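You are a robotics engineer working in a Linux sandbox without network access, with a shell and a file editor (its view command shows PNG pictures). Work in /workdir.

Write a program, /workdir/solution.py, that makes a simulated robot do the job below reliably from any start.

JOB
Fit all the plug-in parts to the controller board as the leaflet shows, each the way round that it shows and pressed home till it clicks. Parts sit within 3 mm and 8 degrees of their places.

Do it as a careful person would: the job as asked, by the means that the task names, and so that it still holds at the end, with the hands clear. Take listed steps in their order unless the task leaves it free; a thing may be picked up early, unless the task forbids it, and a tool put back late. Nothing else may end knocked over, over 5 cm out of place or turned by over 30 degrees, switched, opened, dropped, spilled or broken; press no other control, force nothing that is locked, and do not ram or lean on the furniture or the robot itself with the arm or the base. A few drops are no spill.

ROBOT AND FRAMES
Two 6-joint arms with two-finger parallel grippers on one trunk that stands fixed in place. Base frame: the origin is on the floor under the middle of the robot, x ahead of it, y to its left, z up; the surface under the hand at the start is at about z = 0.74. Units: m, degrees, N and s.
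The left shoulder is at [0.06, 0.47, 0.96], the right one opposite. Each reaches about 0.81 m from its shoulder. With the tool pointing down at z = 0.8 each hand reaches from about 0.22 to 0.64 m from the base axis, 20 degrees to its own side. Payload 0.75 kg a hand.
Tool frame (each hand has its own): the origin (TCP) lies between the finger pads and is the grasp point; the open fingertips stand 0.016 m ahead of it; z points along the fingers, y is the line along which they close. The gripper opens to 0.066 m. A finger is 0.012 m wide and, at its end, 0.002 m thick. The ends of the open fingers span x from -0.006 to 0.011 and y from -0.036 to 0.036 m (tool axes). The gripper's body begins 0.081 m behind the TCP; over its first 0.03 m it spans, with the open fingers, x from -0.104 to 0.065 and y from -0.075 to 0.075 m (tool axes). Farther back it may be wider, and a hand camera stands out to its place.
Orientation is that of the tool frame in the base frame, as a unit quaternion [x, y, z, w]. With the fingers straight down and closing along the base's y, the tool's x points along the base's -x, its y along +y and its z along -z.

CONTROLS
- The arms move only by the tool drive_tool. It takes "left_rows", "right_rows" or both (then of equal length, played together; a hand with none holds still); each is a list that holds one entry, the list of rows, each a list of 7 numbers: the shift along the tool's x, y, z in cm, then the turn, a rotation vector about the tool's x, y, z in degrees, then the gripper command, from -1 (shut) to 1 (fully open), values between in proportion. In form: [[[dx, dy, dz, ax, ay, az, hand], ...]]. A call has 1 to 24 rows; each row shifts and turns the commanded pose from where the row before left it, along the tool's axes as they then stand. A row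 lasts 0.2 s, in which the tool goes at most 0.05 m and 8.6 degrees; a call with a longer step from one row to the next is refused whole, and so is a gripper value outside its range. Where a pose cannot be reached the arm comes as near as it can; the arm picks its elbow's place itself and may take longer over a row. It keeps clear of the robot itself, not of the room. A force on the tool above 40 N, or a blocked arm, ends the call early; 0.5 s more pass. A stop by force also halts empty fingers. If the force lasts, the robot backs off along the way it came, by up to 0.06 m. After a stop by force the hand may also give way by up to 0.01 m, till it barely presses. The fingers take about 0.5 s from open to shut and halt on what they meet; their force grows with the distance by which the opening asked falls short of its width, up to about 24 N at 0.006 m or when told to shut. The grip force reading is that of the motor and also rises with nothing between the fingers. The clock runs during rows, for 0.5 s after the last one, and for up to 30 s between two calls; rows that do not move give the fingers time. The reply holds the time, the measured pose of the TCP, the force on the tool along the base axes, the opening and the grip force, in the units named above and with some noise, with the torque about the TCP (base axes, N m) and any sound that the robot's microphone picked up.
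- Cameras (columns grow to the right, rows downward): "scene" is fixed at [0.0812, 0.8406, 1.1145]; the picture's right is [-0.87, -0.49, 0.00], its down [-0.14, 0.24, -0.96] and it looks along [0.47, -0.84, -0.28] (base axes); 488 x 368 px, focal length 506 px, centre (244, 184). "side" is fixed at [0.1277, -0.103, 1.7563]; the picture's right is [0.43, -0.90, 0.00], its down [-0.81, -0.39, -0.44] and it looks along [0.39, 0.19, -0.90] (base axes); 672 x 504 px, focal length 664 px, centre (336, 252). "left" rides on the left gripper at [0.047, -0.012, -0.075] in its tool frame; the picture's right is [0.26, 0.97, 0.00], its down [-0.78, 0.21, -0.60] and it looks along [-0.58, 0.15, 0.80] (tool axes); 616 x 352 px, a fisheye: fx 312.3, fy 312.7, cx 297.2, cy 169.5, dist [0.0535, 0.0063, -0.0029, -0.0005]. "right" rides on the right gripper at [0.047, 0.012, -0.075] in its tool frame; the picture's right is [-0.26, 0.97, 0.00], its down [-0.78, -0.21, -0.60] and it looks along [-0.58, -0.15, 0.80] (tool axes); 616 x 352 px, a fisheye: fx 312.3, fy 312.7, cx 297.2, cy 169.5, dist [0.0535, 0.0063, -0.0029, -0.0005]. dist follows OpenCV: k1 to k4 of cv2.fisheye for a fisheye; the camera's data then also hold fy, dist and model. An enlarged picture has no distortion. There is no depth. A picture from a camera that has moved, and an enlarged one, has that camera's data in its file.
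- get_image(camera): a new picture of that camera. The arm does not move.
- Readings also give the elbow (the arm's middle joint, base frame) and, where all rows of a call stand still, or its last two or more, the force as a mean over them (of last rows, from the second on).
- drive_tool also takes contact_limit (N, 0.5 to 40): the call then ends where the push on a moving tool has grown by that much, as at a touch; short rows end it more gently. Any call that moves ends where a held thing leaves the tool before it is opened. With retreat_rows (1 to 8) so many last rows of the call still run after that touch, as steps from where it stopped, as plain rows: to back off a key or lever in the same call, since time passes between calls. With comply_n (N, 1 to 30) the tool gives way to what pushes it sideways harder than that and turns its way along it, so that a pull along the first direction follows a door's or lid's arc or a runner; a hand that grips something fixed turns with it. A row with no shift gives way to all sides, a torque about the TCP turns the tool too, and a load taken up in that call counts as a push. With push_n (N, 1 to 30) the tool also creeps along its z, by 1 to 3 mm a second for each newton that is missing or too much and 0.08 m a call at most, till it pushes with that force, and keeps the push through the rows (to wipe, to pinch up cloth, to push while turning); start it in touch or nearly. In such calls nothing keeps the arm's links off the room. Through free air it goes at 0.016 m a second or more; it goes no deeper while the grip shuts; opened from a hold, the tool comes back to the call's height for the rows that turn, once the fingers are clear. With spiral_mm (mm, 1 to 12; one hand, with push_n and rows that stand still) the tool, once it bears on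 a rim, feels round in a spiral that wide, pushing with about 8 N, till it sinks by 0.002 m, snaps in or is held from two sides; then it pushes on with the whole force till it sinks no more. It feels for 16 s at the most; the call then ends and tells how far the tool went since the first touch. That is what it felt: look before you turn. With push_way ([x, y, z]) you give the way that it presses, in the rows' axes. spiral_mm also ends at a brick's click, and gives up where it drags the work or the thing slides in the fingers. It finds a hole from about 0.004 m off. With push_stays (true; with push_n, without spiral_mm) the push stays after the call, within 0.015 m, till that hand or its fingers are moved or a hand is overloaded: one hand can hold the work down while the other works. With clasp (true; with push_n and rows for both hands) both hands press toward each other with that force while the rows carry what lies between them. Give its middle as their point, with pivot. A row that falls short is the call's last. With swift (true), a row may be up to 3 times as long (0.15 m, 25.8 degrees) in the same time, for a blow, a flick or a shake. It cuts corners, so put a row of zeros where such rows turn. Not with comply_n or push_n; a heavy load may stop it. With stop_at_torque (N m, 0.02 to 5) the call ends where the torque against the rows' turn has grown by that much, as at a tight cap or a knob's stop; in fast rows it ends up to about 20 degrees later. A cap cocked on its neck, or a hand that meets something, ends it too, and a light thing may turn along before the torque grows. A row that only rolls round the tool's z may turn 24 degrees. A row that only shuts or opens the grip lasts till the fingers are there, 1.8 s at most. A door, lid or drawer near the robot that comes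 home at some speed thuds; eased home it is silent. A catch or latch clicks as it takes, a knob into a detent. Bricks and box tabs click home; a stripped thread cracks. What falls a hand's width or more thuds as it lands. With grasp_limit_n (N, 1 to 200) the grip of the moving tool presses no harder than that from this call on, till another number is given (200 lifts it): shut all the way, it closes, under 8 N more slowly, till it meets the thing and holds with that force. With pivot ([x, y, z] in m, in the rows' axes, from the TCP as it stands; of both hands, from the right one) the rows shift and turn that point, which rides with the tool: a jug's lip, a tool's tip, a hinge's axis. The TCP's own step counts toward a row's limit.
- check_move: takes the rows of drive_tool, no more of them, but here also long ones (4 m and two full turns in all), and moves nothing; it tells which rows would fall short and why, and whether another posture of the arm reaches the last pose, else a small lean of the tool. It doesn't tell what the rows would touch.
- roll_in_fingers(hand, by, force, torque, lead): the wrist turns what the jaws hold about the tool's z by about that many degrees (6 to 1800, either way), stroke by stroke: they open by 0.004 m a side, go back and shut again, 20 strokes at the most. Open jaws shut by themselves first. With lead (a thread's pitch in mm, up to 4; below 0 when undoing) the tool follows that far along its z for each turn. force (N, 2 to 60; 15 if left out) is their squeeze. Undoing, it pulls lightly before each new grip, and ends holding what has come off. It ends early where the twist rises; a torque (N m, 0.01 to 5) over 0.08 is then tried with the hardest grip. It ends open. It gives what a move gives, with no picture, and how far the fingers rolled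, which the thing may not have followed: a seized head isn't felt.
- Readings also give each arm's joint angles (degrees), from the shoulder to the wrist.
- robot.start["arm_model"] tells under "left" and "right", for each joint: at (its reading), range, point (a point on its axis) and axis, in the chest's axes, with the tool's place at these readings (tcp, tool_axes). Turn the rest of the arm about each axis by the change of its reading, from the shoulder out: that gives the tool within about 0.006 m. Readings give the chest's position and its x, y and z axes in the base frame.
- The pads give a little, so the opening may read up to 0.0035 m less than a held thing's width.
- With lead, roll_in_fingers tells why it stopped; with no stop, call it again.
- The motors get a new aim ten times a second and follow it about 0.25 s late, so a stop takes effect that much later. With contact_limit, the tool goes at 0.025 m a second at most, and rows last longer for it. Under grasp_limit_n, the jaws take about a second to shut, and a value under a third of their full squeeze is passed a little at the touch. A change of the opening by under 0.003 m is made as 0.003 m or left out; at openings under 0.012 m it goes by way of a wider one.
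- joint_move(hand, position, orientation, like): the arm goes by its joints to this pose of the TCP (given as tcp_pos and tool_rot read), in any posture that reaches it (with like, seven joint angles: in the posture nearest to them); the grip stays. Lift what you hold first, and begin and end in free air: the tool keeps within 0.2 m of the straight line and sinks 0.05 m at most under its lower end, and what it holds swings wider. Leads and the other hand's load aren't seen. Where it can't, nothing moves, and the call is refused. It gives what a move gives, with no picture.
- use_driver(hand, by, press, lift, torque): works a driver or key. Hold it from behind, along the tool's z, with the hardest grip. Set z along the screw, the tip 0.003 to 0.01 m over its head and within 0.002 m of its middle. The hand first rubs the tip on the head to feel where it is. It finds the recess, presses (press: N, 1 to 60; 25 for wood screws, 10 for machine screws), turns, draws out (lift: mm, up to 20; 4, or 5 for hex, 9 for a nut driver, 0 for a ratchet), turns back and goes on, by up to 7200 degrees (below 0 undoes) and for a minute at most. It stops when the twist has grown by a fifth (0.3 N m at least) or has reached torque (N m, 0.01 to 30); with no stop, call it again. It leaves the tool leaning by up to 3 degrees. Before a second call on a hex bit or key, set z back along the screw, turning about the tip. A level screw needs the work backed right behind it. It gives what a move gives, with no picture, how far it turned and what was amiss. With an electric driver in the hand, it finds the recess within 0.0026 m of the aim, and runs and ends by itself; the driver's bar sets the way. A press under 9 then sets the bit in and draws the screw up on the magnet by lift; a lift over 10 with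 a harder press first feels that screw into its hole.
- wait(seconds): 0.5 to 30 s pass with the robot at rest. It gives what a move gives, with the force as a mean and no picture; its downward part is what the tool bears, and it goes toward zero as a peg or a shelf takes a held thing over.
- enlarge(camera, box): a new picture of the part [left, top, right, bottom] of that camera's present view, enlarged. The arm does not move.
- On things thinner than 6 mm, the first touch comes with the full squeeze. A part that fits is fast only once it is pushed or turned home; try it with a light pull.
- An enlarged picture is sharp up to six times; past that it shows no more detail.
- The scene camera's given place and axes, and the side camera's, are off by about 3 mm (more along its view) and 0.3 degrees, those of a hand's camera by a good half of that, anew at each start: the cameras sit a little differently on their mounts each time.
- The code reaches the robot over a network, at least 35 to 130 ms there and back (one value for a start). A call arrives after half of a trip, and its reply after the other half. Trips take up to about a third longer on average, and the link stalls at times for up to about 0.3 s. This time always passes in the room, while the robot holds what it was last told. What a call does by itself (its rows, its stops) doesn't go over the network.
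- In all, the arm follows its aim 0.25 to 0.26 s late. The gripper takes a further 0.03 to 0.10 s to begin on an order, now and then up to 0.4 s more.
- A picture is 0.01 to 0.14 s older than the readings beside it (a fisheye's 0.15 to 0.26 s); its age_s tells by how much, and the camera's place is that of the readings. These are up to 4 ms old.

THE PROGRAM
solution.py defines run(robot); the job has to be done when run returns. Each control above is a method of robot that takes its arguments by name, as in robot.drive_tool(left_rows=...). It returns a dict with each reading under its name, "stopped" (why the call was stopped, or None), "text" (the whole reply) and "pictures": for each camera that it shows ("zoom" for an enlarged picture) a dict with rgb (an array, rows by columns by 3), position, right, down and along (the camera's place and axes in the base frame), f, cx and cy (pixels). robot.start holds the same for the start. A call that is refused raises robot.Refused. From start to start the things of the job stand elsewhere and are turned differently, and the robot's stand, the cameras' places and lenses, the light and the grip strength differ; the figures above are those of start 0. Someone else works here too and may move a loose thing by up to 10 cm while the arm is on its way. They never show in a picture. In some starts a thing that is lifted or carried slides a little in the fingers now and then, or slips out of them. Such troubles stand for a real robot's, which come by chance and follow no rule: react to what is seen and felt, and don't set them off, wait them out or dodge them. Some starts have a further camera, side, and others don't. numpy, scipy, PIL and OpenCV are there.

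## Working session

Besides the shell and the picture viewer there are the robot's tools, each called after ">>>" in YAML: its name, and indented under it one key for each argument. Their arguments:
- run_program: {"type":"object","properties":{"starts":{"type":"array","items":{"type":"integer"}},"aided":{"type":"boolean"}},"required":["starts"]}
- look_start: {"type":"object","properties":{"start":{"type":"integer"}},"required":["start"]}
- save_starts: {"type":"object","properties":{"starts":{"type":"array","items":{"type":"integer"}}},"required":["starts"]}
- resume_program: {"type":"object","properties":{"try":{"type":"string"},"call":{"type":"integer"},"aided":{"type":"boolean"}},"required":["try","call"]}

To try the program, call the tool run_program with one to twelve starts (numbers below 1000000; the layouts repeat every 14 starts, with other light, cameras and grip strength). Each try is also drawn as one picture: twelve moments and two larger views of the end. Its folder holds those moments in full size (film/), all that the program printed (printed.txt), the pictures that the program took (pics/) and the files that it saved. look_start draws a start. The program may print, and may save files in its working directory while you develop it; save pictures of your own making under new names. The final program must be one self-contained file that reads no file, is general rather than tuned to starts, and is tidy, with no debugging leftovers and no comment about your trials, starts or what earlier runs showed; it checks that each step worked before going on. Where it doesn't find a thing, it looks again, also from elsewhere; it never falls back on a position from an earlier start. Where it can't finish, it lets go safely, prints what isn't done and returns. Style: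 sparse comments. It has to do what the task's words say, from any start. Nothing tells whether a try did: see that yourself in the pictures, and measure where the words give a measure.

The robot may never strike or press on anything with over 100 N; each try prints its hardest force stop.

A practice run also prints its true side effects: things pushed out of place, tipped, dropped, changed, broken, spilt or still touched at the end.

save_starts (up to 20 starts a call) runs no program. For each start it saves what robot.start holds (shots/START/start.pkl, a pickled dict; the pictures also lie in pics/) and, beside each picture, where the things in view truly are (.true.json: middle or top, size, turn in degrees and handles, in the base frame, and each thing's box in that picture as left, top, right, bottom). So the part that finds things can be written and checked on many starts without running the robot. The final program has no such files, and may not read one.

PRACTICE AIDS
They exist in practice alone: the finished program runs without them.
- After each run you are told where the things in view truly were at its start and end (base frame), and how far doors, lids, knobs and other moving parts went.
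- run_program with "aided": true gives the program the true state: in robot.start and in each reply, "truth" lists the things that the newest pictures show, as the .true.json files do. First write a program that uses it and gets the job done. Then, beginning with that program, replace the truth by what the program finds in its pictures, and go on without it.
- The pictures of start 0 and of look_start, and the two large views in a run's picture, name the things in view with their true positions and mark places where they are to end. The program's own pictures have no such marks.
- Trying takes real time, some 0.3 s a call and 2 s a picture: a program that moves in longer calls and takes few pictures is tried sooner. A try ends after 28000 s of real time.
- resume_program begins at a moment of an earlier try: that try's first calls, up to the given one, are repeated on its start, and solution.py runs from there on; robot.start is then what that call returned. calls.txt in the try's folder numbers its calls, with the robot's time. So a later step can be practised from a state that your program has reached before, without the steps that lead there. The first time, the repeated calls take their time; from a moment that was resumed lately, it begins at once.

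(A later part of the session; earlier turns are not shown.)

```bash
cd /workdir && cat src/base.py src/arm.py
```

```text
from contextlib import suppress
from functools import cache, cached_property, lru_cache, partial
from itertools import pairwise

import cv2
import numpy as np
from scipy.spatial import KDTree
from scipy.spatial.transform import Rotation

RAD = np.pi / 180
X, Y, Z = np.eye(3)


def unit(v):
    v = np.asarray(v, float)
    return v / np.linalg.norm(v)


def cross(a, b):
    return np.stack([a[..., 1] * b[..., 2] - a[..., 2] * b[..., 1], a[..., 2] * b[..., 0] - a[..., 0] * b[..., 2],
                     a[..., 0] * b[..., 1] - a[..., 1] * b[..., 0]], -1)


def dot(a, b):
    return np.einsum('...i,...i->...', a, b)


def units(a):
    return a / (np.sqrt(dot(a, a))[..., None] + 1e-12)


def rot(v):
    return cv2.Rodrigues(np.asarray(v, float))[0]


def rotvec(R):
    return Rotation.from_matrix(R[:3, :3]).as_rotvec()


def frame(R=None, p=None):
    R, p = np.eye(3) if R is None else R, np.zeros(3) if p is None else np.asarray(p)
    T = np.zeros(np.broadcast_shapes(R.shape[:-2], p.shape[:-1]) + (4, 4))
    T[..., :3, :3], T[..., :3, 3], T[..., 3, 3] = R, p, 1
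    return T


def inv(T):
    R = np.swapaxes(T[..., :3, :3], -1, -2)
    return frame(R, -dot(R, T[..., None, :3, 3]))


def apply(T, pts):
    """Points through a pose; a stack of poses gives a stack of results."""
    pts = np.asarray(pts, float)
    return pts @ np.swapaxes(T[..., :3, :3], -1, -2) + (T[..., None, :3, 3] if pts.ndim > 1 else T[..., :3, 3])


def shifted(T, d):
    return frame(None, d) @ T


def about(k, a):
    """Turns about the axis k, for one angle or an array of them."""
    R = np.zeros(np.shape(a) + (3, 3))
    i, j = (k + 1) % 3, (k + 2) % 3
    R[..., k, k], R[..., i, i], R[..., j, j], R[..., j, i], R[..., i, j] = 1, np.cos(a), np.cos(a), np.sin(a), -np.sin(a)
    return R


rx, ry, rz = (partial(about, k) for k in range(3))


def ramp(x):
    return np.clip(x, 0, 1)


def combinations(*values):
    return [g.ravel() for g in np.meshgrid(*values, indexing='ij')]


def blend(A, B, t):
    R = A[:3, :3] @ rot(t * rotvec(A[:3, :3].T @ B[:3, :3]))
    return frame(R, A[:3, 3] + t * (B[:3, 3] - A[:3, 3]))


def twist(x, pivot):
    turn = rot(x[3:])
    return frame(turn, pivot + x[:3] - turn @ pivot)


def gap(A, B):
    return np.linalg.norm(A[:3, 3] - B[:3, 3]), np.linalg.norm(rotvec(A[:3, :3].T @ B[:3, :3]))


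class Chain:
    """Kinematics of one arm; q is waist, shoulder, elbow, forearm roll, wrist pitch, wrist roll."""
    USED = [0, 1, 3, 4, 5, 6]
    TOOL = ry(np.pi / 2)

    def __init__(self, model, chest):
        pts, axes = np.array(model['point']), np.array(model['axis'])
        mirror = np.sign(axes[0][2])
        self.signs = np.array([mirror, 1, 1, mirror, 1, mirror])
        self.limits = np.array(model['range'])[self.USED] * RAD
        self.shoulder = pts[1] + chest
        self.stand, self.offset = np.eye(4), np.zeros(6)
        upper = pts[3] - pts[1]
        self.l1 = np.linalg.norm(upper)
        self.l2 = np.linalg.norm(pts[5] - pts[3])
        self.l3 = np.linalg.norm(np.array(model['tcp']) - pts[5])
        self.bend = np.arccos(upper[2] / self.l1) - model['at'][1] * RAD

    def links(self, q):
        a = np.moveaxis(q * self.signs, -1, 0)
        R1 = rz(a[0])
        elbow = self.shoulder + self.l1 * (R1 @ ry(a[1] + self.bend))[..., 2]
        R3 = R1 @ ry(a[1] + a[2] - np.pi / 2)
        wrist = elbow + self.l2 * R3[..., 0]
        R = R3 @ rx(a[3]) @ ry(a[4]) @ rx(a[5]) @ self.TOOL
        return apply(self.stand, elbow), apply(self.stand, wrist), self.stand @ frame(R, wrist + self.l3 * R[..., 2])

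    def fk(self, q):
        return self.links(q)[2]

    def solve(self, T):
        """Postures for one tool pose or a stack of them, and the strain of each (inf: out of reach)."""
        T = inv(self.stand) @ T
        w = T[..., :3, 3] - self.l3 * T[..., :3, 2] - self.shoulder
        span = np.linalg.norm(w, axis=-1)
        d = np.clip(span, 0.1, self.l1 + self.l2 - 1e-5)
        waist = np.arctan2(w[..., 1], w[..., 0])
        drop = np.arctan2(np.hypot(w[..., 0], w[..., 1]), w[..., 2])
        upper = drop - np.arccos((self.l1 ** 2 + d * d - self.l2 ** 2) / (2 * self.l1 * d))
        fore = drop + np.arccos((self.l2 ** 2 + d * d - self.l1 ** 2) / (2 * self.l2 * d))
        M = np.swapaxes(rz(waist) @ ry(fore - np.pi / 2), -1, -2) @ T[..., :3, :3] @ self.TOOL.T
        q = np.stack([waist, upper - self.bend, fore - upper + self.bend, np.arctan2(M[..., 1, 0], -M[..., 2, 0]),
                      np.arccos(np.clip(M[..., 0, 0], -1, 1)), np.arctan2(M[..., 0, 1], M[..., 0, 2])], -1) * self.signs
        slack = np.minimum(q - self.offset - self.limits[:, 0], self.limits[:, 1] - q + self.offset) / RAD
        others = np.delete(slack, 1, -1).min(-1)
        stretch = 1 - (self.l1 + self.l2 - span) / 0.055
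        strain = 2 * ramp(stretch) ** 3 + 3 * ramp(1 - slack[..., 1] / 9) ** 2 + 2 * ramp(1 - others / 16) ** 2 + \
            3 * ramp(1 - q[..., 4] / (32 * RAD)) ** 2
        ok = (stretch < 0.955) & (span > 0.2) & (others > 5) & (slack[..., 1] > 0) & (q[..., 4] > 9 * RAD)
        return q, np.where(ok, strain, np.inf)

    def ik(self, T):
        return self.solve(T)[0]

    def axes(self, q):
        """Each joint's axis, and a point on it."""
        a = q * self.signs
        elbow, wrist, T = self.links(q)
        R1 = rz(a[0])
        R4 = R1 @ ry(a[1] + a[2] - np.pi / 2) @ rx(a[3])
        axes = np.array([Z, R1[:, 1], R1[:, 1], R4[:, 0], R4[:, 1], T[:3, 2]]) * self.signs[:, None]
        return axes, np.array([self.shoulder, self.shoulder, elbow, wrist, wrist, wrist]), T

    def jacobian(self, q):
        axes, points, T = self.axes(q)
        return np.vstack([cross(axes, T[:3, 3] - points).T, axes.T])

    def load(self, q):
        """Rough torque of the arm's own weight on each joint."""
        axes, p, T = self.axes(q)
        masses = ((0.8, 0.3 * p[1] + 0.7 * p[2], 2), (0.75, 0.45 * p[2] + 0.55 * p[3], 3), (0.95, apply(T, [-0.01, 0, -0.115]), 6))
        return sum(m * -9.81 * cross(axes, c - p)[:, 2] * (np.arange(6) < n) for m, c, n in masses)


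# ---------------------------------------------------------------- the arms

def camera_pose(pic):
    u, _, v = np.linalg.svd(np.stack([pic['right'], pic['down'], pic['along']], 1))
    return frame(u @ v, pic['position'])


def lever(r):
    """Maps a twist about a point to the twist about the point r away from it."""
    A = np.eye(6)
    A[:3, 3:] = np.cross(np.eye(3), r).T
    return A


class Setback(Exception):
    """A step did not work out."""


def pointing(azimuth, tilt, roll=0.0):
    """Tool axes that point down, tilted toward the azimuth, with the camera on the low side."""
    return rz(azimuth) @ ry(np.pi - tilt) @ rz(roll)


class Arm:
    """One arm. Joint vectors are true angles; what the motors read lies off by the offset."""
    STIFFNESS = np.array([360, 270, 230, 110, 300, 20.0])

    def __init__(self, robot, name):
        self.robot, self.name = robot, name
        self.chain, self.motors = (Chain(robot.start['arm_model'][name], np.array(robot.start['chest position'])) for _ in range(2))
        self.side, self.offset, self.skew = np.sign(self.chain.shoulder[1]), self.chain.offset, np.eye(4)
        self.grip, self.sounds, self.load, self.adrift = 1.0, [None], np.zeros((0, 3)), False
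        self.balance = np.float32([0.97, 1, 1.05])
        self.lag = np.array([[0, 0, .28, 0], [0, .12, .25, .05], [0, .17, .18, .04], [0, .5, .15, 0], [0, .1, .2, 0], [0, 0, .25, 0]]) * RAD
        self.lag_doubt = np.array([np.diag([.1, s, .15, s / 2]) ** 2 for s in (0, .05, .08, .6, .6, .6)]) * RAD ** 2
        self.read(robot.start)
        self.aim = self.reading.copy()
        self.lens = robot.start['pictures'][name]
        self.mount = inv(self.told) @ camera_pose(self.lens)
        self.eye = self.mount[:3, 3]
        self.home = self.chain.ik(frame(pointing(-0.5 * self.side, 0.0), [0.3, 0.36 * self.side, 0.97]))

    def read(self, reply):
        self.reply = reply
        self.sounds += [sound for sound in ('snap', 'pop') if sound in str(reply.get('heard'))]
        self.reading = np.array(self.value('joint angles'))[Chain.USED] * RAD
        self.told = blend(frame(Rotation.from_quat(self.value('tool_rot')).as_matrix()), self.motors.fk(self.reading), 0.6)
        self.told[:3, 3] = self.value('tcp_pos')
        fine = self.motors.ik(self.told)
        if np.abs(fine - self.reading).max() < RAD:
            self.reading = fine

    def value(self, key):
        return self.reply[self.name + '_' + key]

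    @property
    def q(self):
        return self.reading + self.offset

    @property
    def pose(self):
        return self.chain.fk(self.q)

    @property
    def width(self):
        return self.value('gripper_width')

    @property
    def widest(self):
        return max(self.width, 0.033 * (self.grip + 1))

    @property
    def clicked(self):
        return self.sounds[-1] == 'snap'

    def listen(self):
        self.sounds.append(None)

    def lag_terms(self, q, way, torque=0.0):
        load = self.chain.load(q)
        return np.stack([np.ones(6), load, -way, -way * np.abs(load - torque)], 1)

    def aim_for(self, q, way, torque=0.0):
        """Where the motors must aim for the joints to come to rest at q, having moved that way against that torque."""
        return q - self.offset - dot(self.lag, self.lag_terms(q, way, torque)) + torque / self.STIFFNESS

    def call(self, control, **arguments):
        try:
            return getattr(self.robot, control)(**arguments)
        except self.robot.Refused as refusal:
            raise Setback('%s was refused: %s' % (control, refusal)) from refusal

    def learn_lag(self, way):
        terms = self.lag_terms(self.q, way)
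        for j in np.flatnonzero(np.abs(way) > 0.99):
            P, f = self.lag_doubt[j], terms[j]
            gain = P @ f / (f @ P @ f + (0.15 * RAD) ** 2)
            self.lag[j] += gain * np.clip(self.reading[j] - self.aim[j] - self.lag[j] @ f, -RAD, RAD)
            self.lag_doubt[j] = P - np.outer(gain, f @ P) + np.diag([(0.03 * RAD) ** 2, 0, 0, 0])

    def play(self, aims):
        """Send the motors through these aims, a row each. False if the robot stopped on the way."""
        aims = np.clip(aims, *self.motors.limits.T)
        rows, at = [], self.motors.fk(self.aim)
        for to in self.motors.fk(aims):
            d, a = gap(at, to)
            n = int(max(d / 0.048, a / (8.4 * RAD))) + 1
            for U in [blend(at, to, (i + 1) / n) for i in range(n)]:
                step = inv(at) @ U
                rows.append([*(step[:3, 3] * 100).tolist(), *(rotvec(step) / RAD).tolist(), self.grip])
                at = U
        self.aim = aims[-1]
        for k in range(0, len(rows), 24):
            self.read(self.call('drive_tool', **{self.name + '_rows': [rows[k:k + 24]]}))
            self.adrift |= "robot's body" in self.reply['text']
            if self.reply['stopped']:
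                self.aim, self.adrift = self.reading.copy(), True
                return False
        return True

    def jump(self, q):
        """A move by the joints, which also ties the commanded pose to a known one."""
        aim = self.aim_for(q, np.zeros(6))
        T = self.motors.fk(aim)
        self.read(self.call('joint_move', hand=self.name, position=T[:3, 3].tolist(), like=np.insert(aim / RAD, 2, 0).tolist(),
                            orientation=Rotation.from_matrix(T[:3, :3]).as_quat().tolist()))
        self.adrift = bool(self.reply['stopped'])
        self.aim = self.reading.copy() if self.adrift else aim

    def follow(self, path, rest=1):
        """Go through the postures, a row each, with the aims set ahead by the joints' friction."""
        way, last, run, aims = np.zeros(6), self.q, np.zeros(6), []
        for q in path:
            step = q - last
            moves = np.abs(step) > 0.04 * RAD
            run = np.where(moves, np.where(np.sign(step) == way, run + step, step), run)
            way, last = np.where(moves, np.sign(step), way), np.where(moves, q, last)
            aims.append(self.aim_for(q, way))
        if not self.play(aims + aims[-1:] * rest):
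            raise Setback('the %s arm was stopped' % self.name)
        if rest and np.abs(self.q - path[-1]).max() < 1.2 * RAD and self.aim[1] < self.motors.limits[1, 1]:
            self.learn_lag(way * (np.abs(run) > 1.2 * RAD))

    def sweep(self, a, b):
        """Postures between a and b, spaced to suit a row."""
        poses = self.chain.fk(np.linspace(a, b, 7))
        longest = 6 * np.max([gap(A, B) for A, B in pairwise(poses)], 0)
        n = int(max(longest[0] / 0.04, longest[1] / (7.5 * RAD), np.abs(b - a).max() / (12 * RAD))) + 1
        return list(np.linspace(a, b, n + 1)[1:])

    def straight(self, A, B, step):
        d, a = gap(A, B)
        n = int(max(d / step, a / (6 * RAD))) + 1
        return [self.chain.ik(blend(A, B, (i + 1) / n)) for i in range(n)]

    def line(self, T, step=0.01, rest=1):
        path = self.straight(self.pose, T, step)
        if np.abs(np.diff([self.q] + path, axis=0)).max() > 30 * RAD:
            raise Setback('no straight way for the %s arm' % self.name)
        self.follow(path, rest)

    def settle(self, T, within, tries=4):
        """Correct the fingertips' place until it is that near; gives what is left of the miss."""
        bias = np.zeros(3)
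        for k in range(tries + 1):
            miss = apply(self.pose, TIP) - apply(T, TIP)
            if np.linalg.norm(miss) < within or k == tries:
                return np.linalg.norm(miss)
            bias = np.clip(bias - 0.5 * miss * (k > 0), -0.003, 0.003)
            self.follow([self.chain.ik(shifted(T, bias))])

    def bearing(self, point):
        """The ways outward, sideways and up at a point, as rows."""
        outward = unit((point - self.chain.shoulder) * (X + Y))
        return np.array([outward, np.cross(Z, outward), Z])

    def come_down(self, T, point, bias, slack=1):
        """Come down to T the same way again and again, each time set off against the miss, till the point stands true."""
        ways = self.bearing(point)
        steps = np.array([(0, 2, 3), (0, 2, 6), (0, 0, 6), (0, 0, 4), (0, 0, 2), (0, 0, 0)]) / 1000 @ ways
        for k in range(8):
            self.follow(self.chain.ik(shifted(twist(bias, point) @ T, steps)))
            miss = np.r_[apply(self.pose @ inv(T), point) - point, rotvec(self.pose @ inv(T))]
            note('  down', f1(ways @ miss[:3] * 1e3), 'rot', f1(ways @ miss[3:] / RAD), 'bias', f1(ways @ bias[:3] * 1e3), f1(ways @ bias[3:] / RAD))
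            if np.all(np.abs(np.r_[ways @ miss[:3] * 1000, miss[3:] / RAD]) < np.array([0.9, 0.35, 1.5, 1.2, 1.2, 0.7]) * (slack + k / 8)):
                break
            most = np.repeat([0.004, RAD], 3)
            bias[:] = np.clip(bias - miss * np.repeat([max(0.85 ** (2 * k + 1), 0.5), 0.5], 3), -most, most)
        if np.hypot(*miss[:2]) > 0.0025:
            raise Setback('the %s hand does not get there' % self.name)

    def bear_down(self, T, force, point, heading):
        """Aim so that the tool, held up at T on its way along the heading, pushes straight down on the point."""
        q = self.chain.ik(T)
        J = self.chain.jacobian(q)
        torque = J.T @ np.concatenate([-force * Z, np.cross(point - T[:3, 3], -force * Z)])
        way = np.linalg.lstsq(J, np.r_[heading, 0, 0, 0], rcond=None)[0]
        aim = self.aim_for(q, np.clip(4 * way / np.abs(way).max(), -1, 1), torque)
        return self.play([(self.aim + aim) / 2, aim, aim])

    def ease(self):
        """Take the push off."""
        self.play(np.linspace(self.aim, self.aim_for(self.q, np.zeros(6)), 5)[1:])

    def set_jaws(self, opening):
        self.grip = float(np.clip(opening / 0.033 - 1, -1, 1))

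    def work_jaws(self, opening):
        self.set_jaws(opening)
        self.play([self.aim] * 3)

    def look(self, point, radius):
        """An enlarged picture from the hand's camera of what lies round the point."""
        self.read(self.call('wait', seconds=0.5))  # a picture is older than the readings that come with it
        c = apply(inv(self.pose @ self.skew @ self.mount), point)
        aside, lens = np.hypot(c[0], c[1]) + 1e-9, self.lens
        angle = np.arctan2(aside, c[2])
        size = np.array(lens['rgb'].shape[1::-1])
        half = int(np.clip(lens['f'] * np.arctan(radius / np.linalg.norm(c)), 52, 150))
        centre = np.array([lens['cx'], lens['cy']]) + lens['f'] * angle * (1 + lens['dist'][0] * angle ** 2) * c[:2] / aside
        centre = np.clip(centre, half, size - half).astype(int)
        pic = self.call('enlarge', camera=self.name, box=[*(centre - half).tolist(), *(centre + half).tolist()])['pictures']['zoom']
        mount = frame((inv(self.motors.fk(self.reading)) @ camera_pose(pic))[:3, :3], self.eye)
        view = View(pic['rgb'] * self.balance, pic['f'], pic['cx'] - 0.5, pic['cy'] - 0.5, self.pose @ self.skew @ mount)
        view.arm, view.reading, view.mount = self, self.reading, mount
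        return view


class Press:
    """Bears down on a point that rides with the tool, and steers it onto the upright through a goal."""

    def __init__(self, arm, point, goal, bias=0.0):
        self.arm, self.point, self.goal = arm, apply(inv(arm.pose), point), goal
        self.home, self.bias, self.last = shifted(arm.pose, goal - point), bias + np.zeros(3), np.ones(3)
        self.stopped = False

    @property
    def miss(self):
        return apply(self.arm.pose, self.point) - self.goal

    def off(self, aside=0.0):
        return (self.miss - aside) * (X + Y)

    def step(self, force, aside=0.0, gain=0.4):
        miss, off = self.miss, self.off(aside)
        stuck = np.linalg.norm(miss - self.last) < 0.00015
        self.bias = np.clip(self.bias - gain * off * (1 + stuck * 0.0008 / (np.linalg.norm(off) + 0.0002)), -0.003, 0.003)
        self.last = miss
        T = shifted(self.home, aside + self.bias + max(miss[2] - 0.002, 0) * Z)
        self.stopped = not self.arm.bear_down(T, force, self.goal, -off - 0.002 * Z)
        note('  step', force, 'to', f1(self.radial(aside + 0 * miss)[:2]), 'bias', f1(self.radial(self.bias)[:2]), 'miss', f1(self.radial(self.miss)), 'F', f1(self.radial(self.arm.value('ft_force')) / 1e3), 'rot', f1(rotvec(self.arm.pose @ inv(self.home)) / RAD), 'sh %.1f' % (self.arm.aim[1] / RAD))


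class Calibration:
    """Works out the joints' offsets, the cameras' seats and the robot's stand from sightings of the board."""
    ARM = np.concatenate([np.array([1.2, .6, .6, 3, 1.5, 2.5]) * RAD, [.0018] * 3, [.2 * RAD] * 3, [.001] * 3])
    STAND = np.array([.015, .015, .003, .4 * RAD, .4 * RAD, 4 * RAD])
    NOISE = np.diag([2e-4] * 3 + [.06 * RAD] * 3) ** 2

    def __init__(self, arms, board):
        self.arms, self.board = arms, board
        self.x, self.sightings = np.zeros(36), []
        self.stiff = np.diag(np.concatenate([self.STAND, self.ARM, self.ARM]) ** -2.0)
        self.doubt = np.linalg.inv(self.stiff)

    def terms(self, arm, reading):
        """The tool's pose, and how the unknowns shift the seen board against the true one."""
        k = 6 + 15 * self.arms.index(arm)
        tool, middle = arm.chain.fk(reading + arm.offset), apply(self.board, BOARD.middle)
        J = np.zeros((6, len(self.x)))
        J[:, :6], J[:3, k + 12:k + 15] = np.eye(6), np.eye(3)
        J[:, k:k + 6] = lever(middle - tool[:3, 3]) @ arm.chain.jacobian(reading + arm.offset)
        J[:, k + 6:k + 12] = lever(middle - apply(tool, arm.eye)) @ np.kron(np.eye(2), tool[:3, :3])
        A = lever(middle - tool[:3, 3])
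        return tool, J, A @ self.NOISE @ A.T

    def move_board(self, T):
        self.sightings = [(arm, reading, seen @ inv(self.board) @ T, cov) for arm, reading, seen, cov in self.sightings]
        self.board = T

    def spread(self, view):
        _, J, noise = self.terms(view.arm, view.reading)
        return np.linalg.cholesky(J @ self.doubt @ J.T + 4 * noise)

    def add(self, view, T, covariance):
        self.sightings.append((view.arm, view.reading, view.mount @ inv(view.pose) @ T, covariance))
        for _ in range(3 if len(self.sightings) < 12 else 1):
            H, g = self.stiff.copy(), -self.stiff @ self.x
            for arm, reading, seen, cov in self.sightings[:16] + self.sightings[16:][-40:]:
                tool, J, noise = self.terms(arm, reading)
                U = tool @ arm.skew @ seen
                miss = np.concatenate([apply(U, BOARD.middle) - apply(self.board, BOARD.middle), rotvec(U @ inv(self.board))])
                W = np.linalg.inv(cov + noise)
                if seen is not self.sightings[-1][2]:
                    W = W / max(1, np.sqrt(miss @ W @ miss) / 4)
                H += J.T @ W @ J
                g -= J.T @ W @ miss
            self.doubt = np.linalg.inv(H)
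            self.x += self.doubt @ g
            for arm, x in zip(self.arms, self.x[6:].reshape(2, -1)):
                arm.offset[:], arm.skew = x[:6], twist(x[6:12], arm.eye)
                arm.chain.stand = shifted(twist(self.x[:6], apply(self.board, BOARD.middle)), x[12:])
```

```bash
cd /workdir && cat src/hand.py src/plan.py
```

```text
# ---------------------------------------------------------------- the hand's shape

TIP = np.array([0.0035, 0, 0.0162])
# sections of a finger (mm): z, x from, x to, inner face, outer face
FINGER = np.array([(-78, -24, 24, 8, 27), (-52, -27, 30.5, 5, 27), (-38, -21, 29, 4.5, 24), (-25, -16, 20, 3.7, 18.5),
                   (16.2, -1.3, 8.3, 0, 1.2)]) / 1000
# boxes of the left hand (mm): rail, camera and its bracket, spare mount and its bracket, wrist
BODY = np.array([(-24, 30, -76, 76, -104, -78), (41, 65, -24, 0, -93, -71), (25, 45, -17, -7, -92, -82),
                 (-106, -58, -24, 24, -140, -96), (-60, -22, -15, 15, -138, -100), (-25, 25, -27, 27, -215, -100)]) / 1000


def section(z):
    return [np.interp(z, FINGER[:, 0], FINGER[:, k]) for k in range(1, 5)]


def body_boxes(side):
    boxes = BODY.reshape(-1, 3, 2) * np.array([1, side, 1])[:, None]
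    return boxes.min(2), boxes.max(2)


def finger_points(width):
    pts = []
    for t in (0, 2, 4, 7, 10, 14, 19, 25, 32, 40, 47, 54, 61, 68, 80):
        z = TIP[2] - t / 1000
        x0, x1, y0, y1 = section(z)
        pts += [(x, y, z) for x in np.linspace(x0, x1, 4) for y in (y0, y1)] + [(x, (y0 + y1) / 2, z) for x in (x0, x1) if t > 9]
    pts = np.array(pts) + Y * width / 2
    return np.concatenate([pts, pts * [1, -1, 1]])


@cache
def body_points_of(side):
    pts = []
    for lo, hi in zip(*body_boxes(side)):
        grid = np.stack(combinations(*(np.linspace(a, b, int((b - a) / 0.013) + 2) for a, b in zip(lo, hi))), 1)
        rim = np.isclose(grid, lo) | np.isclose(grid, hi)
        pts.append(grid[(rim.sum(1) > 1) | np.isclose(grid[:, 2], hi[2])])
    return np.concatenate(pts)


def hand_points(width, side):
    return np.concatenate([finger_points(width), body_points_of(side)])


def room_at_fingers(pts, width, travel=0.0):
    """Distance of the nearest of the points (tool axes) from the fingers, which may open by so much more."""
    x, y, z = pts[..., 0], np.abs(pts[..., 1]) - width / 2, pts[..., 2]
    x0, x1, y0, y1 = section(z)
    return np.max([x0 - x, x - x1, y0 - y, y - y1 - travel / 2, z - TIP[2], FINGER[0, 0] - z], 0).min(-1)


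def room_at_body(pts, side):
    return np.min([np.maximum(lo - pts, pts - hi).max(-1) for lo, hi in zip(*body_boxes(side))], 0).min(-1)


def hand_shape(width, side):
    """The hand as boxes, to tell what it hides."""
    solids = [(lo * 1000, hi * 1000, 'black', False) for lo, hi in zip(*body_boxes(side))]
    for z0, z1 in pairwise(TIP[2] + 0.0005 - np.array([68, 54, 42, 33, 26, 20, 15, 11, 7, 3.5, 0]) / 1000):
        x0, x1, _, y1 = np.array(section(z0)) * 1000
        y0 = section(z1)[2] * 1000 - 0.2
        solids += [box((x0 + x1) / 2, s * (width * 500 + (y0 + y1) / 2), z0 * 1000, x1 - x0 + 1, y1 - y0, z1 * 1000, 'black') for s in (1, -1)]
    return Solid(solids)


def finger_mask(view, tool, width):
    """Zero where the fingers stand in the picture."""
    mask = np.ones(view.rgb.shape[:2], np.uint8)
    for side in (1, -1):
        rings = [[(x, side * (width / 2 + y), z) for x in (x0, x1) for y in (y0, y1)] for z, x0, x1, y0, y1 in FINGER[1:]]
        for a, b in pairwise(view.project(apply(tool, rings))):
            cv2.fillConvexPoly(mask, cv2.convexHull(np.clip(np.concatenate([a, b]), -3e4, 3e4).astype(np.int32)), 0)
    return cv2.erode(mask, np.ones((21, 21), np.uint8))


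# ---------------------------------------------------------------- room for the hand

class Heights:
    """How high things stand over each mm of the table."""
    ORIGIN, CELLS = np.array([0.08, -0.7]), np.array([920, 1450])
    TRUNK_FRONT, TRUNK_TOP = 0.195, 0.92

    def __init__(self, z):
        self.z = z + np.zeros(self.CELLS, np.float32)
        self.z[:self.cells(self.TRUNK_FRONT * X)[0]] = self.TRUNK_TOP
        self.grown = {0: self.z}

    @classmethod
    def cells(cls, pts):
        c = np.clip((pts[..., :2] - cls.ORIGIN) * 1000 + 0.5, 0, cls.CELLS - 1).astype(np.int32)
        return c[..., 0], c[..., 1]

    def add_block(self, outline, top):
        i, j = self.cells(outline)
        patch = self.z[i.min():i.max() + 1, j.min():j.max() + 1]
        mask = cv2.fillConvexPoly(np.zeros(patch.shape, np.uint8), cv2.convexHull(np.stack([j - j.min(), i - i.min()], 1)), 1)
        np.maximum(patch, mask * np.float32(top), out=patch)

    def add_shape(self, shape, T):
        for i in np.flatnonzero(np.sort(shape.hi - shape.lo)[:, 0] > 5e-4):
            pts = apply(T, shape.corners(i))
            self.add_block(pts, pts[:, 2].max())

    def at(self, pts, margin=0):
        if margin not in self.grown:
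            self.grown[margin] = cv2.dilate(self.z, np.ones((2 * margin + 1,) * 2, np.uint8))
        return self.grown[margin][self.cells(pts)]

    def room(self, pts, margin=0):
        return (pts[..., 2] - self.at(pts, margin)).min(-1)

    def squeeze(self, tools, width, side):
        """A cost for how tight each tool pose is (inf: it touches)."""
        fingers, body = apply(tools, finger_points(width)), apply(tools, body_points_of(side))
        near, wide = self.room(fingers), self.room(body, 4)
        cost = 0.5 * ramp(1 - near / 0.002) + 0.6 * ramp(-self.room(fingers, 2) / 0.002) + 0.2 * ramp(-self.room(fingers, 4) / 0.002)
        cost += 1.2 * ramp(1 - self.room(body, 8) / 0.012)
        return np.where((near > 0.0003) & (wide > 0.002), cost, np.inf)


# ---------------------------------------------------------------- grasps

class Pinch:
    """One way to pinch a block (mm): along the x of a frame, by spots (y) and heights (z). A shaky one gives way under a push."""

    def __init__(self, base, width, spots, heights, cost, shaky=0.0):
        self.axes, self.width, self.cost, self.shaky, spots = base[:3, :3], width / 1000, cost, shaky, np.array(spots) / 1000
        along, z = combinations(spots, np.linspace(*heights, int(np.ptp(heights)) // 2 + 2) / 1000)
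        self.touched = [apply(base, np.stack([0 * z, side * along, z], 1)) for side in (1, -1)]
        aside = (0,) if spots.max() < 0.009 else np.array([0, -1, 1]) * (spots.max() - 0.006)
        flip, lean, depth, aside = combinations((0, np.pi), np.arange(0, 360, 4) * RAD, np.arange(-6, 8, 1.5) / 1000, aside)
        tools = base @ frame(rz(-np.pi / 2), Z * np.mean(heights) / 1000) @ frame(ry(np.pi - lean) @ rz(flip), np.outer(aside, X)) @ \
            frame(None, np.outer(depth, Z) - TIP)
        bite = self.bite(tools)
        self.fullest = bite.max()
        good = bite > 0.12 * self.fullest
        self.tools, self.likeness = tools[good], np.stack([flip, lean // (15 * RAD), aside, depth // 0.004], 1)[good]

    def bite(self, tools):
        """How much of what is to be touched lies well on the pads, for tool poses in the part's axes."""
        shares = []
        for touched in self.touched:
            pts = apply(inv(tools), touched)
            x0, x1, _, _ = section(pts[..., 2])
            depth = TIP[2] - pts[..., 2]
            edge = np.min([depth, pts[..., 0] - x0, x1 - pts[..., 0]], 0)
            shares.append((ramp(edge / 0.003 + 0.15) * ramp((0.017 - depth) / 0.01)).mean(-1))
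        return np.minimum(*shares)

    def weakness(self, tools):
        off_centre = np.abs(apply(tools, TIP - 0.003 * Z) @ self.axes[:, 1])
        return self.cost + 2.5 * ramp(1 - self.bite(tools) / (0.7 * self.fullest)) ** 2 + 1.5 * ramp((off_centre - 0.002) / 0.015)


def spots_on(length):
    return np.linspace(-length / 2, length / 2, int(length) // 2 + 1)


def pinches(sx, sy, heights, top, edge_cost, edge_shake):
    """By two faces, by two opposite upright edges and, unless the block is flat, by top and foot."""
    found = [Pinch(frame(rz(a)), w, spots_on(n) if edge_cost else [0], heights, 1.0 * (n < 6), 4.0 * (n < 6))
             for a, w, n in ((0, sx, sy), (np.pi / 2, sy, sx))]
    half, slant = np.hypot(sx, sy) / 2 - 0.25, np.arctan2(sy, sx)
    for skew in np.array([0, -9, 9, -18, 18]) * RAD:
        if edge_cost and half * abs(np.sin(skew)) < 4.2 and 12 * RAD < slant + skew < 78 * RAD:
            found += [Pinch(frame(rz(s * (slant + skew))), 2 * half * np.cos(skew), [-s * half * np.sin(skew)], heights,
                            edge_cost + 12 * skew ** 2, edge_shake) for s in (1, -1)]
    if top:
        found.append(Pinch(frame(np.stack([Z, X, Y], 1), Z * top / 2000), top, spots_on(min(sx, 17)), (-0.35 * sy, 0.35 * sy), 2.5))
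    return found


BLOCKS = {'driver': (23, 30, (9.5, 11.1), 0, 2.0, 0), 'processor': (51.7, 23, (9.5, 11.1), 0, 2.5, 0),
          'regulator': (23, 25, (9.5, 11.1), 0, 2.0, 0), 'heat sink': (14, 14, (3, 16.7), 16.7, 1.2, 1.0),
          'relay': (22, 16, (8, 28), 29, 1.2, 1.0), 'plug': (22, 12, (8, 20), 21, 1.2, 0.5),
          'fuse': (19, 5, (7.7, 18.5), 19.2, 2.0, 4.0), 'knob': (18, 18, (1, 15), 15.8, 0, 0)}


def family(kind):
    return kind if kind in BLOCKS else kind.split()[-1]


class Grasps:
    """All the tool poses, in a part's axes, that hold it."""

    def __init__(self, kind):
        self.pinches = pinches(*BLOCKS[kind])
        self.tools = np.concatenate([p.tools for p in self.pinches])
        self.cost = np.concatenate([p.weakness(p.tools) for p in self.pinches])
        way = np.concatenate([[k] * len(p.tools) for k, p in enumerate(self.pinches)])
        self.width, self.shaky = np.array([(p.width, p.shaky) for p in self.pinches])[way].T
        self.group = np.unique(np.c_[way, np.concatenate([p.likeness for p in self.pinches])], axis=0, return_inverse=True)[1].ravel()

    def pinch_of(self, tool):
        return max(self.pinches, key=lambda p: abs(tool[:3, 1] @ p.axes[:, 0]))

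    def shakiness(self, tool):
        pinch = self.pinch_of(tool)
        return pinch.shaky + pinch.weakness(tool[None])[0] - pinch.cost

    def cheapest(self, cost, n):
        """The n cheapest grasps that are unlike each other."""
        order = np.argsort(cost)[:np.isfinite(cost).sum()]
        return order[np.sort(np.unique(self.group[order], return_index=True)[1])[:n]]


grasps_of = lru_cache(1)(Grasps)


def endwise(held):
    return abs(held[1, 2]) > 0.7


def squared_up(kind, held, width):
    """The pose in the tool's axes that pads so far apart bring a part to, from near this one."""
    middle, way = SHAPES[kind].centre * Z, held[1, :3]
    axis = unit(way * (X + Y) * (np.abs(way) > 0.17 * (kind != 'knob')) + 1e-9)
    if endwise(held):
        middle, axis = (SHAPES[kind].size[2] - width / 2 - 0.0005) * Z, np.sign(way[2]) * Z
    if axis @ way < np.cos(15 * RAD):
        return held
    held = held @ twist(np.r_[0, 0, 0, cross(axis, way)], middle)
    return shifted(held, -apply(held, middle)[1] * Y)


def locate_held(views, kind, arm, held, others):
    """A sighting of a part in the fingers, which may have slid or swung between the pads."""
    tool = arm.pose
    part, both = tool @ squared_up(kind, held, arm.width), len(views) > 1
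    spread = np.kron(np.eye(2), tool[:3, :3]) * np.r_[np.array([1 + 2 * both, 0.7, 1 + 2 * both]) / 1000, np.array([2, 7, 2]) * RAD]
    seen = Sighting(views, kind, part, spread, others).refined()
    if seen.score < 0.75:
        slid = [twist(np.r_[shift * tool[:3, 2], turn * RAD * tool[:3, 1]], apply(tool, TIP)) @ part
                for shift in (0, 0.004) for turn in (0, -15, 15, -32, 32)]
        seen = seen.unless(best_of([Sighting(views, kind, T, spread, others) for T in slid], 2), 0.15 * abs(seen.evidence))
    if both and seen.score < 0.55:
        seen = seen.unless(locate(views, kind, seen.middle, seen.middle[2], others), 10 + 0.3 * abs(seen.evidence))
    return seen.or_turned(12 + (0.25 if kind == 'heat sink' else 0.04) * abs(seen.evidence)) if both else seen


def opened(width, by=0.009):
    return np.clip(width + by, 0.013, 0.066)


def pose_costs(arm, tools, widths, heights):
    """For each tool pose, the cost of reaching it from above with the jaws that far open."""
    tilt = np.arccos(np.clip(-tools[:, 2, 2], -1, 1)) / RAD
    cost = np.where(tilt < 66, (tilt / 55) ** 2, np.inf)
    ok = np.isfinite(cost)
    cost[ok] += arm.chain.solve(tools[ok])[1] + 0.2 * arm.chain.solve(shifted(tools[ok], 0.03 * Z))[1]
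    widths = np.broadcast_to(widths, cost.shape)
    for width in np.unique(widths):
        some = np.flatnonzero(np.isfinite(cost) & (widths == width))
        for k in range(0, len(some), 400):
            cost[some[k:k + 400]] += heights.squeeze(tools[some[k:k + 400]], width, arm.side)
    return cost


def crowding(giving, giving_width, taking, taking_width):
    """A cost for how near two hands' fingers come, for each pair of a giving and a taking grasp."""
    cost = np.full((len(giving), len(taking)), np.inf)
    tips = finger_points(0)[finger_points(0)[:, 2] > TIP[2] - 0.026]
    spread = np.outer(np.sign(tips[:, 1] + np.linspace(1e-9, -1e-9, len(tips))), Y) / 2
    for i, (tool, width) in enumerate(zip(giving, giving_width)):
        near = taking[:, :3, 2] @ tool[:3, 2]
        ok = near < 0.26
        between, widths = inv(tool) @ taking[ok], taking_width[ok, None]
        theirs = (tips + widths[..., None] * spread) @ np.swapaxes(between[:, :3, :3], 1, 2) + between[:, None, :3, 3]
        room = np.minimum(room_at_fingers(theirs, width, 0.006),
                          room_at_fingers(apply(inv(between), tips + width * spread), widths, 0.009))
        cost[i, ok] = np.where(room > 0.0015, 2.5 * ramp(1 - room / 0.005) ** 2 + np.maximum(near[ok] + 0.3, 0), np.inf)
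    return cost


def meeting(giver, giver_width, taker, taker_width, between, heights):
    """The cost and the giver's tool pose of the best place for a handover; between is the taker's tool in the giver's."""
    for hand, width, other, other_width, T in ((giver, giver_width, taker, opened(taker_width), between),
                                               (taker, taker_width, giver, opened(giver_width), inv(between))):
        steps = T @ frame(None, np.outer([0, 0.015, 0.03, 0.06], -Z))
        if min(room_at_body(apply(steps, hand_points(other_width, other.side)), hand.side).min(),
               room_at_fingers(apply(steps, body_points_of(other.side)), width).min(),
               room_at_fingers(apply(steps[1:], finger_points(other_width)), width).min() + 0.005) < 0.007:
            return np.inf, None
    x, z, azimuth, tilt, roll = combinations((0.33, 0.41), (0.85, 0.92, 1.0), np.arange(-80, 81, 20) * RAD, np.arange(10, 115, 13) * RAD,
                                             np.arange(0, 360, 20) * RAD)
    tools = frame(pointing(azimuth - giver.side * np.pi / 2, tilt, roll), np.stack([x, 0 * x, z], 1))
    cost = 6 * (z - 0.85) + 4 * (x - 0.33)
    for arm, T in ((taker, between), (giver, np.eye(4))):
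        for back in (0, 0.06):
            ok = np.isfinite(cost)
            poses = tools[ok] @ T @ frame(None, -back * Z)
            cost[ok] += arm.chain.solve(poses)[1] * (0.3 if back else 1) + 0.5 * ramp(poses[:, 1, 2] * arm.side + 0.5)
    for i in np.argsort(cost)[:40]:
        if min(heights.room(apply(tools[i] @ T, hand_points(0.04, arm.side)), 8) for arm, T in ((taker, between), (giver, np.eye(4)))) > 0.025:
            return cost[i], tools[i]
    return np.inf, None


class Route:
    """What it costs to bring a part to its place from each grasp: directly, by a stop on the table, or by the other hand."""
    STOP, HANDOVER = 2.5, 3.5

    def __init__(self, arms, place, board, heights):
        self.place, self.heights, self.grasps = place, heights, grasps_of(family(place.kind))
        self.other = dict(zip(arms, arms[::-1]))
        self.seats = board @ place.seat @ place.turns
        g = self.grasps
        self.direct = {arm: self.costs(arm, self.seats, g.tools, opened(g.width, 0.005), heights).min(0) + g.shaky for arm in arms}

    @staticmethod
    def costs(arm, poses, tools, widths, heights):
        return np.array([pose_costs(arm, T @ tools, widths, heights) for T in poses])

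    @cached_property
    def stops(self):
        """Poses to stand the part in between the arms, the cost onward from each, and each grasp's cost by way of them."""
        g, shape = self.grasps, SHAPES[self.place.kind]
        spots = np.stack(combinations(np.arange(0.29, 0.39, 0.01), np.arange(-0.2, 0.2, 0.01), TABLE), 1)
        crowded = sum(self.heights.at(spots, margin) > TABLE + 0.001 for margin in (20, 30, 45))
        spot = spots[np.argmin(crowded + np.linalg.norm(spots - [0.35, 0, TABLE], axis=1))]
        rests = rx(np.array([90, -90] if 'fuse' in self.place.kind else [0]) * RAD)
        poses = np.array([frame(R, spot - R @ shape.middle * (X + Y) - (shape.hull @ R[2]).min() * Z)
                          for rest in rests for R in rz(np.arange(0, 360, 30) * RAD) @ rest])
        reach = {arm: self.costs(arm, poses, g.tools, opened(g.width), self.heights) for arm in self.other}
        onward = self.STOP + np.min([(reach[arm] + self.direct[arm] + g.cost).min(1) for arm in reach], 0)
        return poses, onward, {arm: (reach[arm] + onward[:, None]).min(0) for arm in reach}

    def single_handed(self, arm):
        return np.minimum(self.direct[arm], self.stops[2][arm])

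    def first_grasp(self, arm, cost, thorough):
        """The cost of the whole way and the best grasp for this arm to begin it with, given the cost of taking each."""
        g = self.grasps
        cost = cost + g.cost
        total = cost + (self.single_handed(arm) if thorough else self.direct[arm])
        if thorough:
            last = self.single_handed(self.other[arm]) + g.cost
            some, finals = g.cheapest(cost, 120), g.cheapest(last, 200)
            across = crowding(g.tools[some], g.width[some], g.tools[finals], g.width[finals]) + last[finals]
            total[some] = np.minimum(total[some], cost[some] + np.minimum(self.HANDOVER + across.min(1, initial=np.inf), 15))
        return total.min(), total.argmin()

    def seat_for(self, arm, held, width):
        """The cost and the turn of the best way to seat the part as it is held now."""
        raised = shifted(self.seats, 0.3 * self.place.depth * Z)
        costs = self.costs(arm, raised, inv(held)[None], opened(width, 0.005), self.heights)[:, 0]
        return costs.min() + self.grasps.pinch_of(inv(held)).cost + self.grasps.shakiness(inv(held)), self.place.turns[costs.argmin()]

    def fits(self, arm, seat, held, width):
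        tool = shifted(seat, 0.5 * self.place.depth * Z) @ inv(held)
        return pose_costs(arm, tool[None], opened(width, 0.003), self.heights)[0] < np.inf

    def stop_for(self, arm, held, width):
        """The cost and the part's pose of the best stop on the table."""
        poses, onward, _ = self.stops
        costs = pose_costs(arm, shifted(poses, 0.001 * Z) @ inv(held), opened(width), self.heights) + onward
        return costs.min(), poses[costs.argmin()]

    def handover(self, giver, held, width, whims):
        """The cost, the giver's pose, and the taker's grasp and width of the best handover."""
        g, taker = self.grasps, self.other[giver]
        cost = g.cost + np.minimum(self.single_handed(taker), 12) + whims
        for some in np.array_split(np.arange(len(cost)), 10):
            cost[some] += crowding(inv(held)[None], [width], g.tools[some], g.width[some])[0]
        for i in g.cheapest(cost, 30):
            effort, pose = meeting(giver, width, taker, g.width[i], held @ g.tools[i], self.heights)
            if effort < 2:
                return self.HANDOVER + cost[i], (pose, g.tools[i], g.width[i])
        return np.inf, None


def pressing_pose(arms, point, across, heights):
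    """The arm and tool pose that best bring the shut fingertips down on the point, their edge level and along that way."""
    azimuth, tilt, roll = combinations(np.arange(0, 360, 15) * RAD, np.arange(5, 64, 5) * RAD, np.arange(0, 360, 30) * RAD)
    axes = pointing(azimuth, tilt, roll)
    tips = apply(frame(axes), finger_points(0)[finger_points(0)[:, 2] > TIP[2] - 0.001])
    weights = np.exp((tips[..., 2].min(1, keepdims=True) - tips[..., 2]) / 0.0004)
    touch = dot(np.swapaxes(tips, 1, 2), weights[:, None]) / weights.sum(1)[:, None]
    tools = frame(axes, point - touch)
    options = []
    for arm in arms:
        cost = pose_costs(arm, shifted(tools, 0.0015 * Z), 0.0, heights) + ramp((arm.chain.ik(tools)[:, 1] / RAD - 60) / 10) * 3
        cost += 1.2 * np.abs(axes[:, 2, 0]) - 0.5 * np.abs(axes[..., 0] @ across)
        options.append((cost.min(), arm, tools[cost.argmin()]))
    cost, arm, tool = min(options, key=lambda o: o[0])
    if not np.isfinite(cost):
        raise Setback('no way to press on it')
    return arm, tool
```

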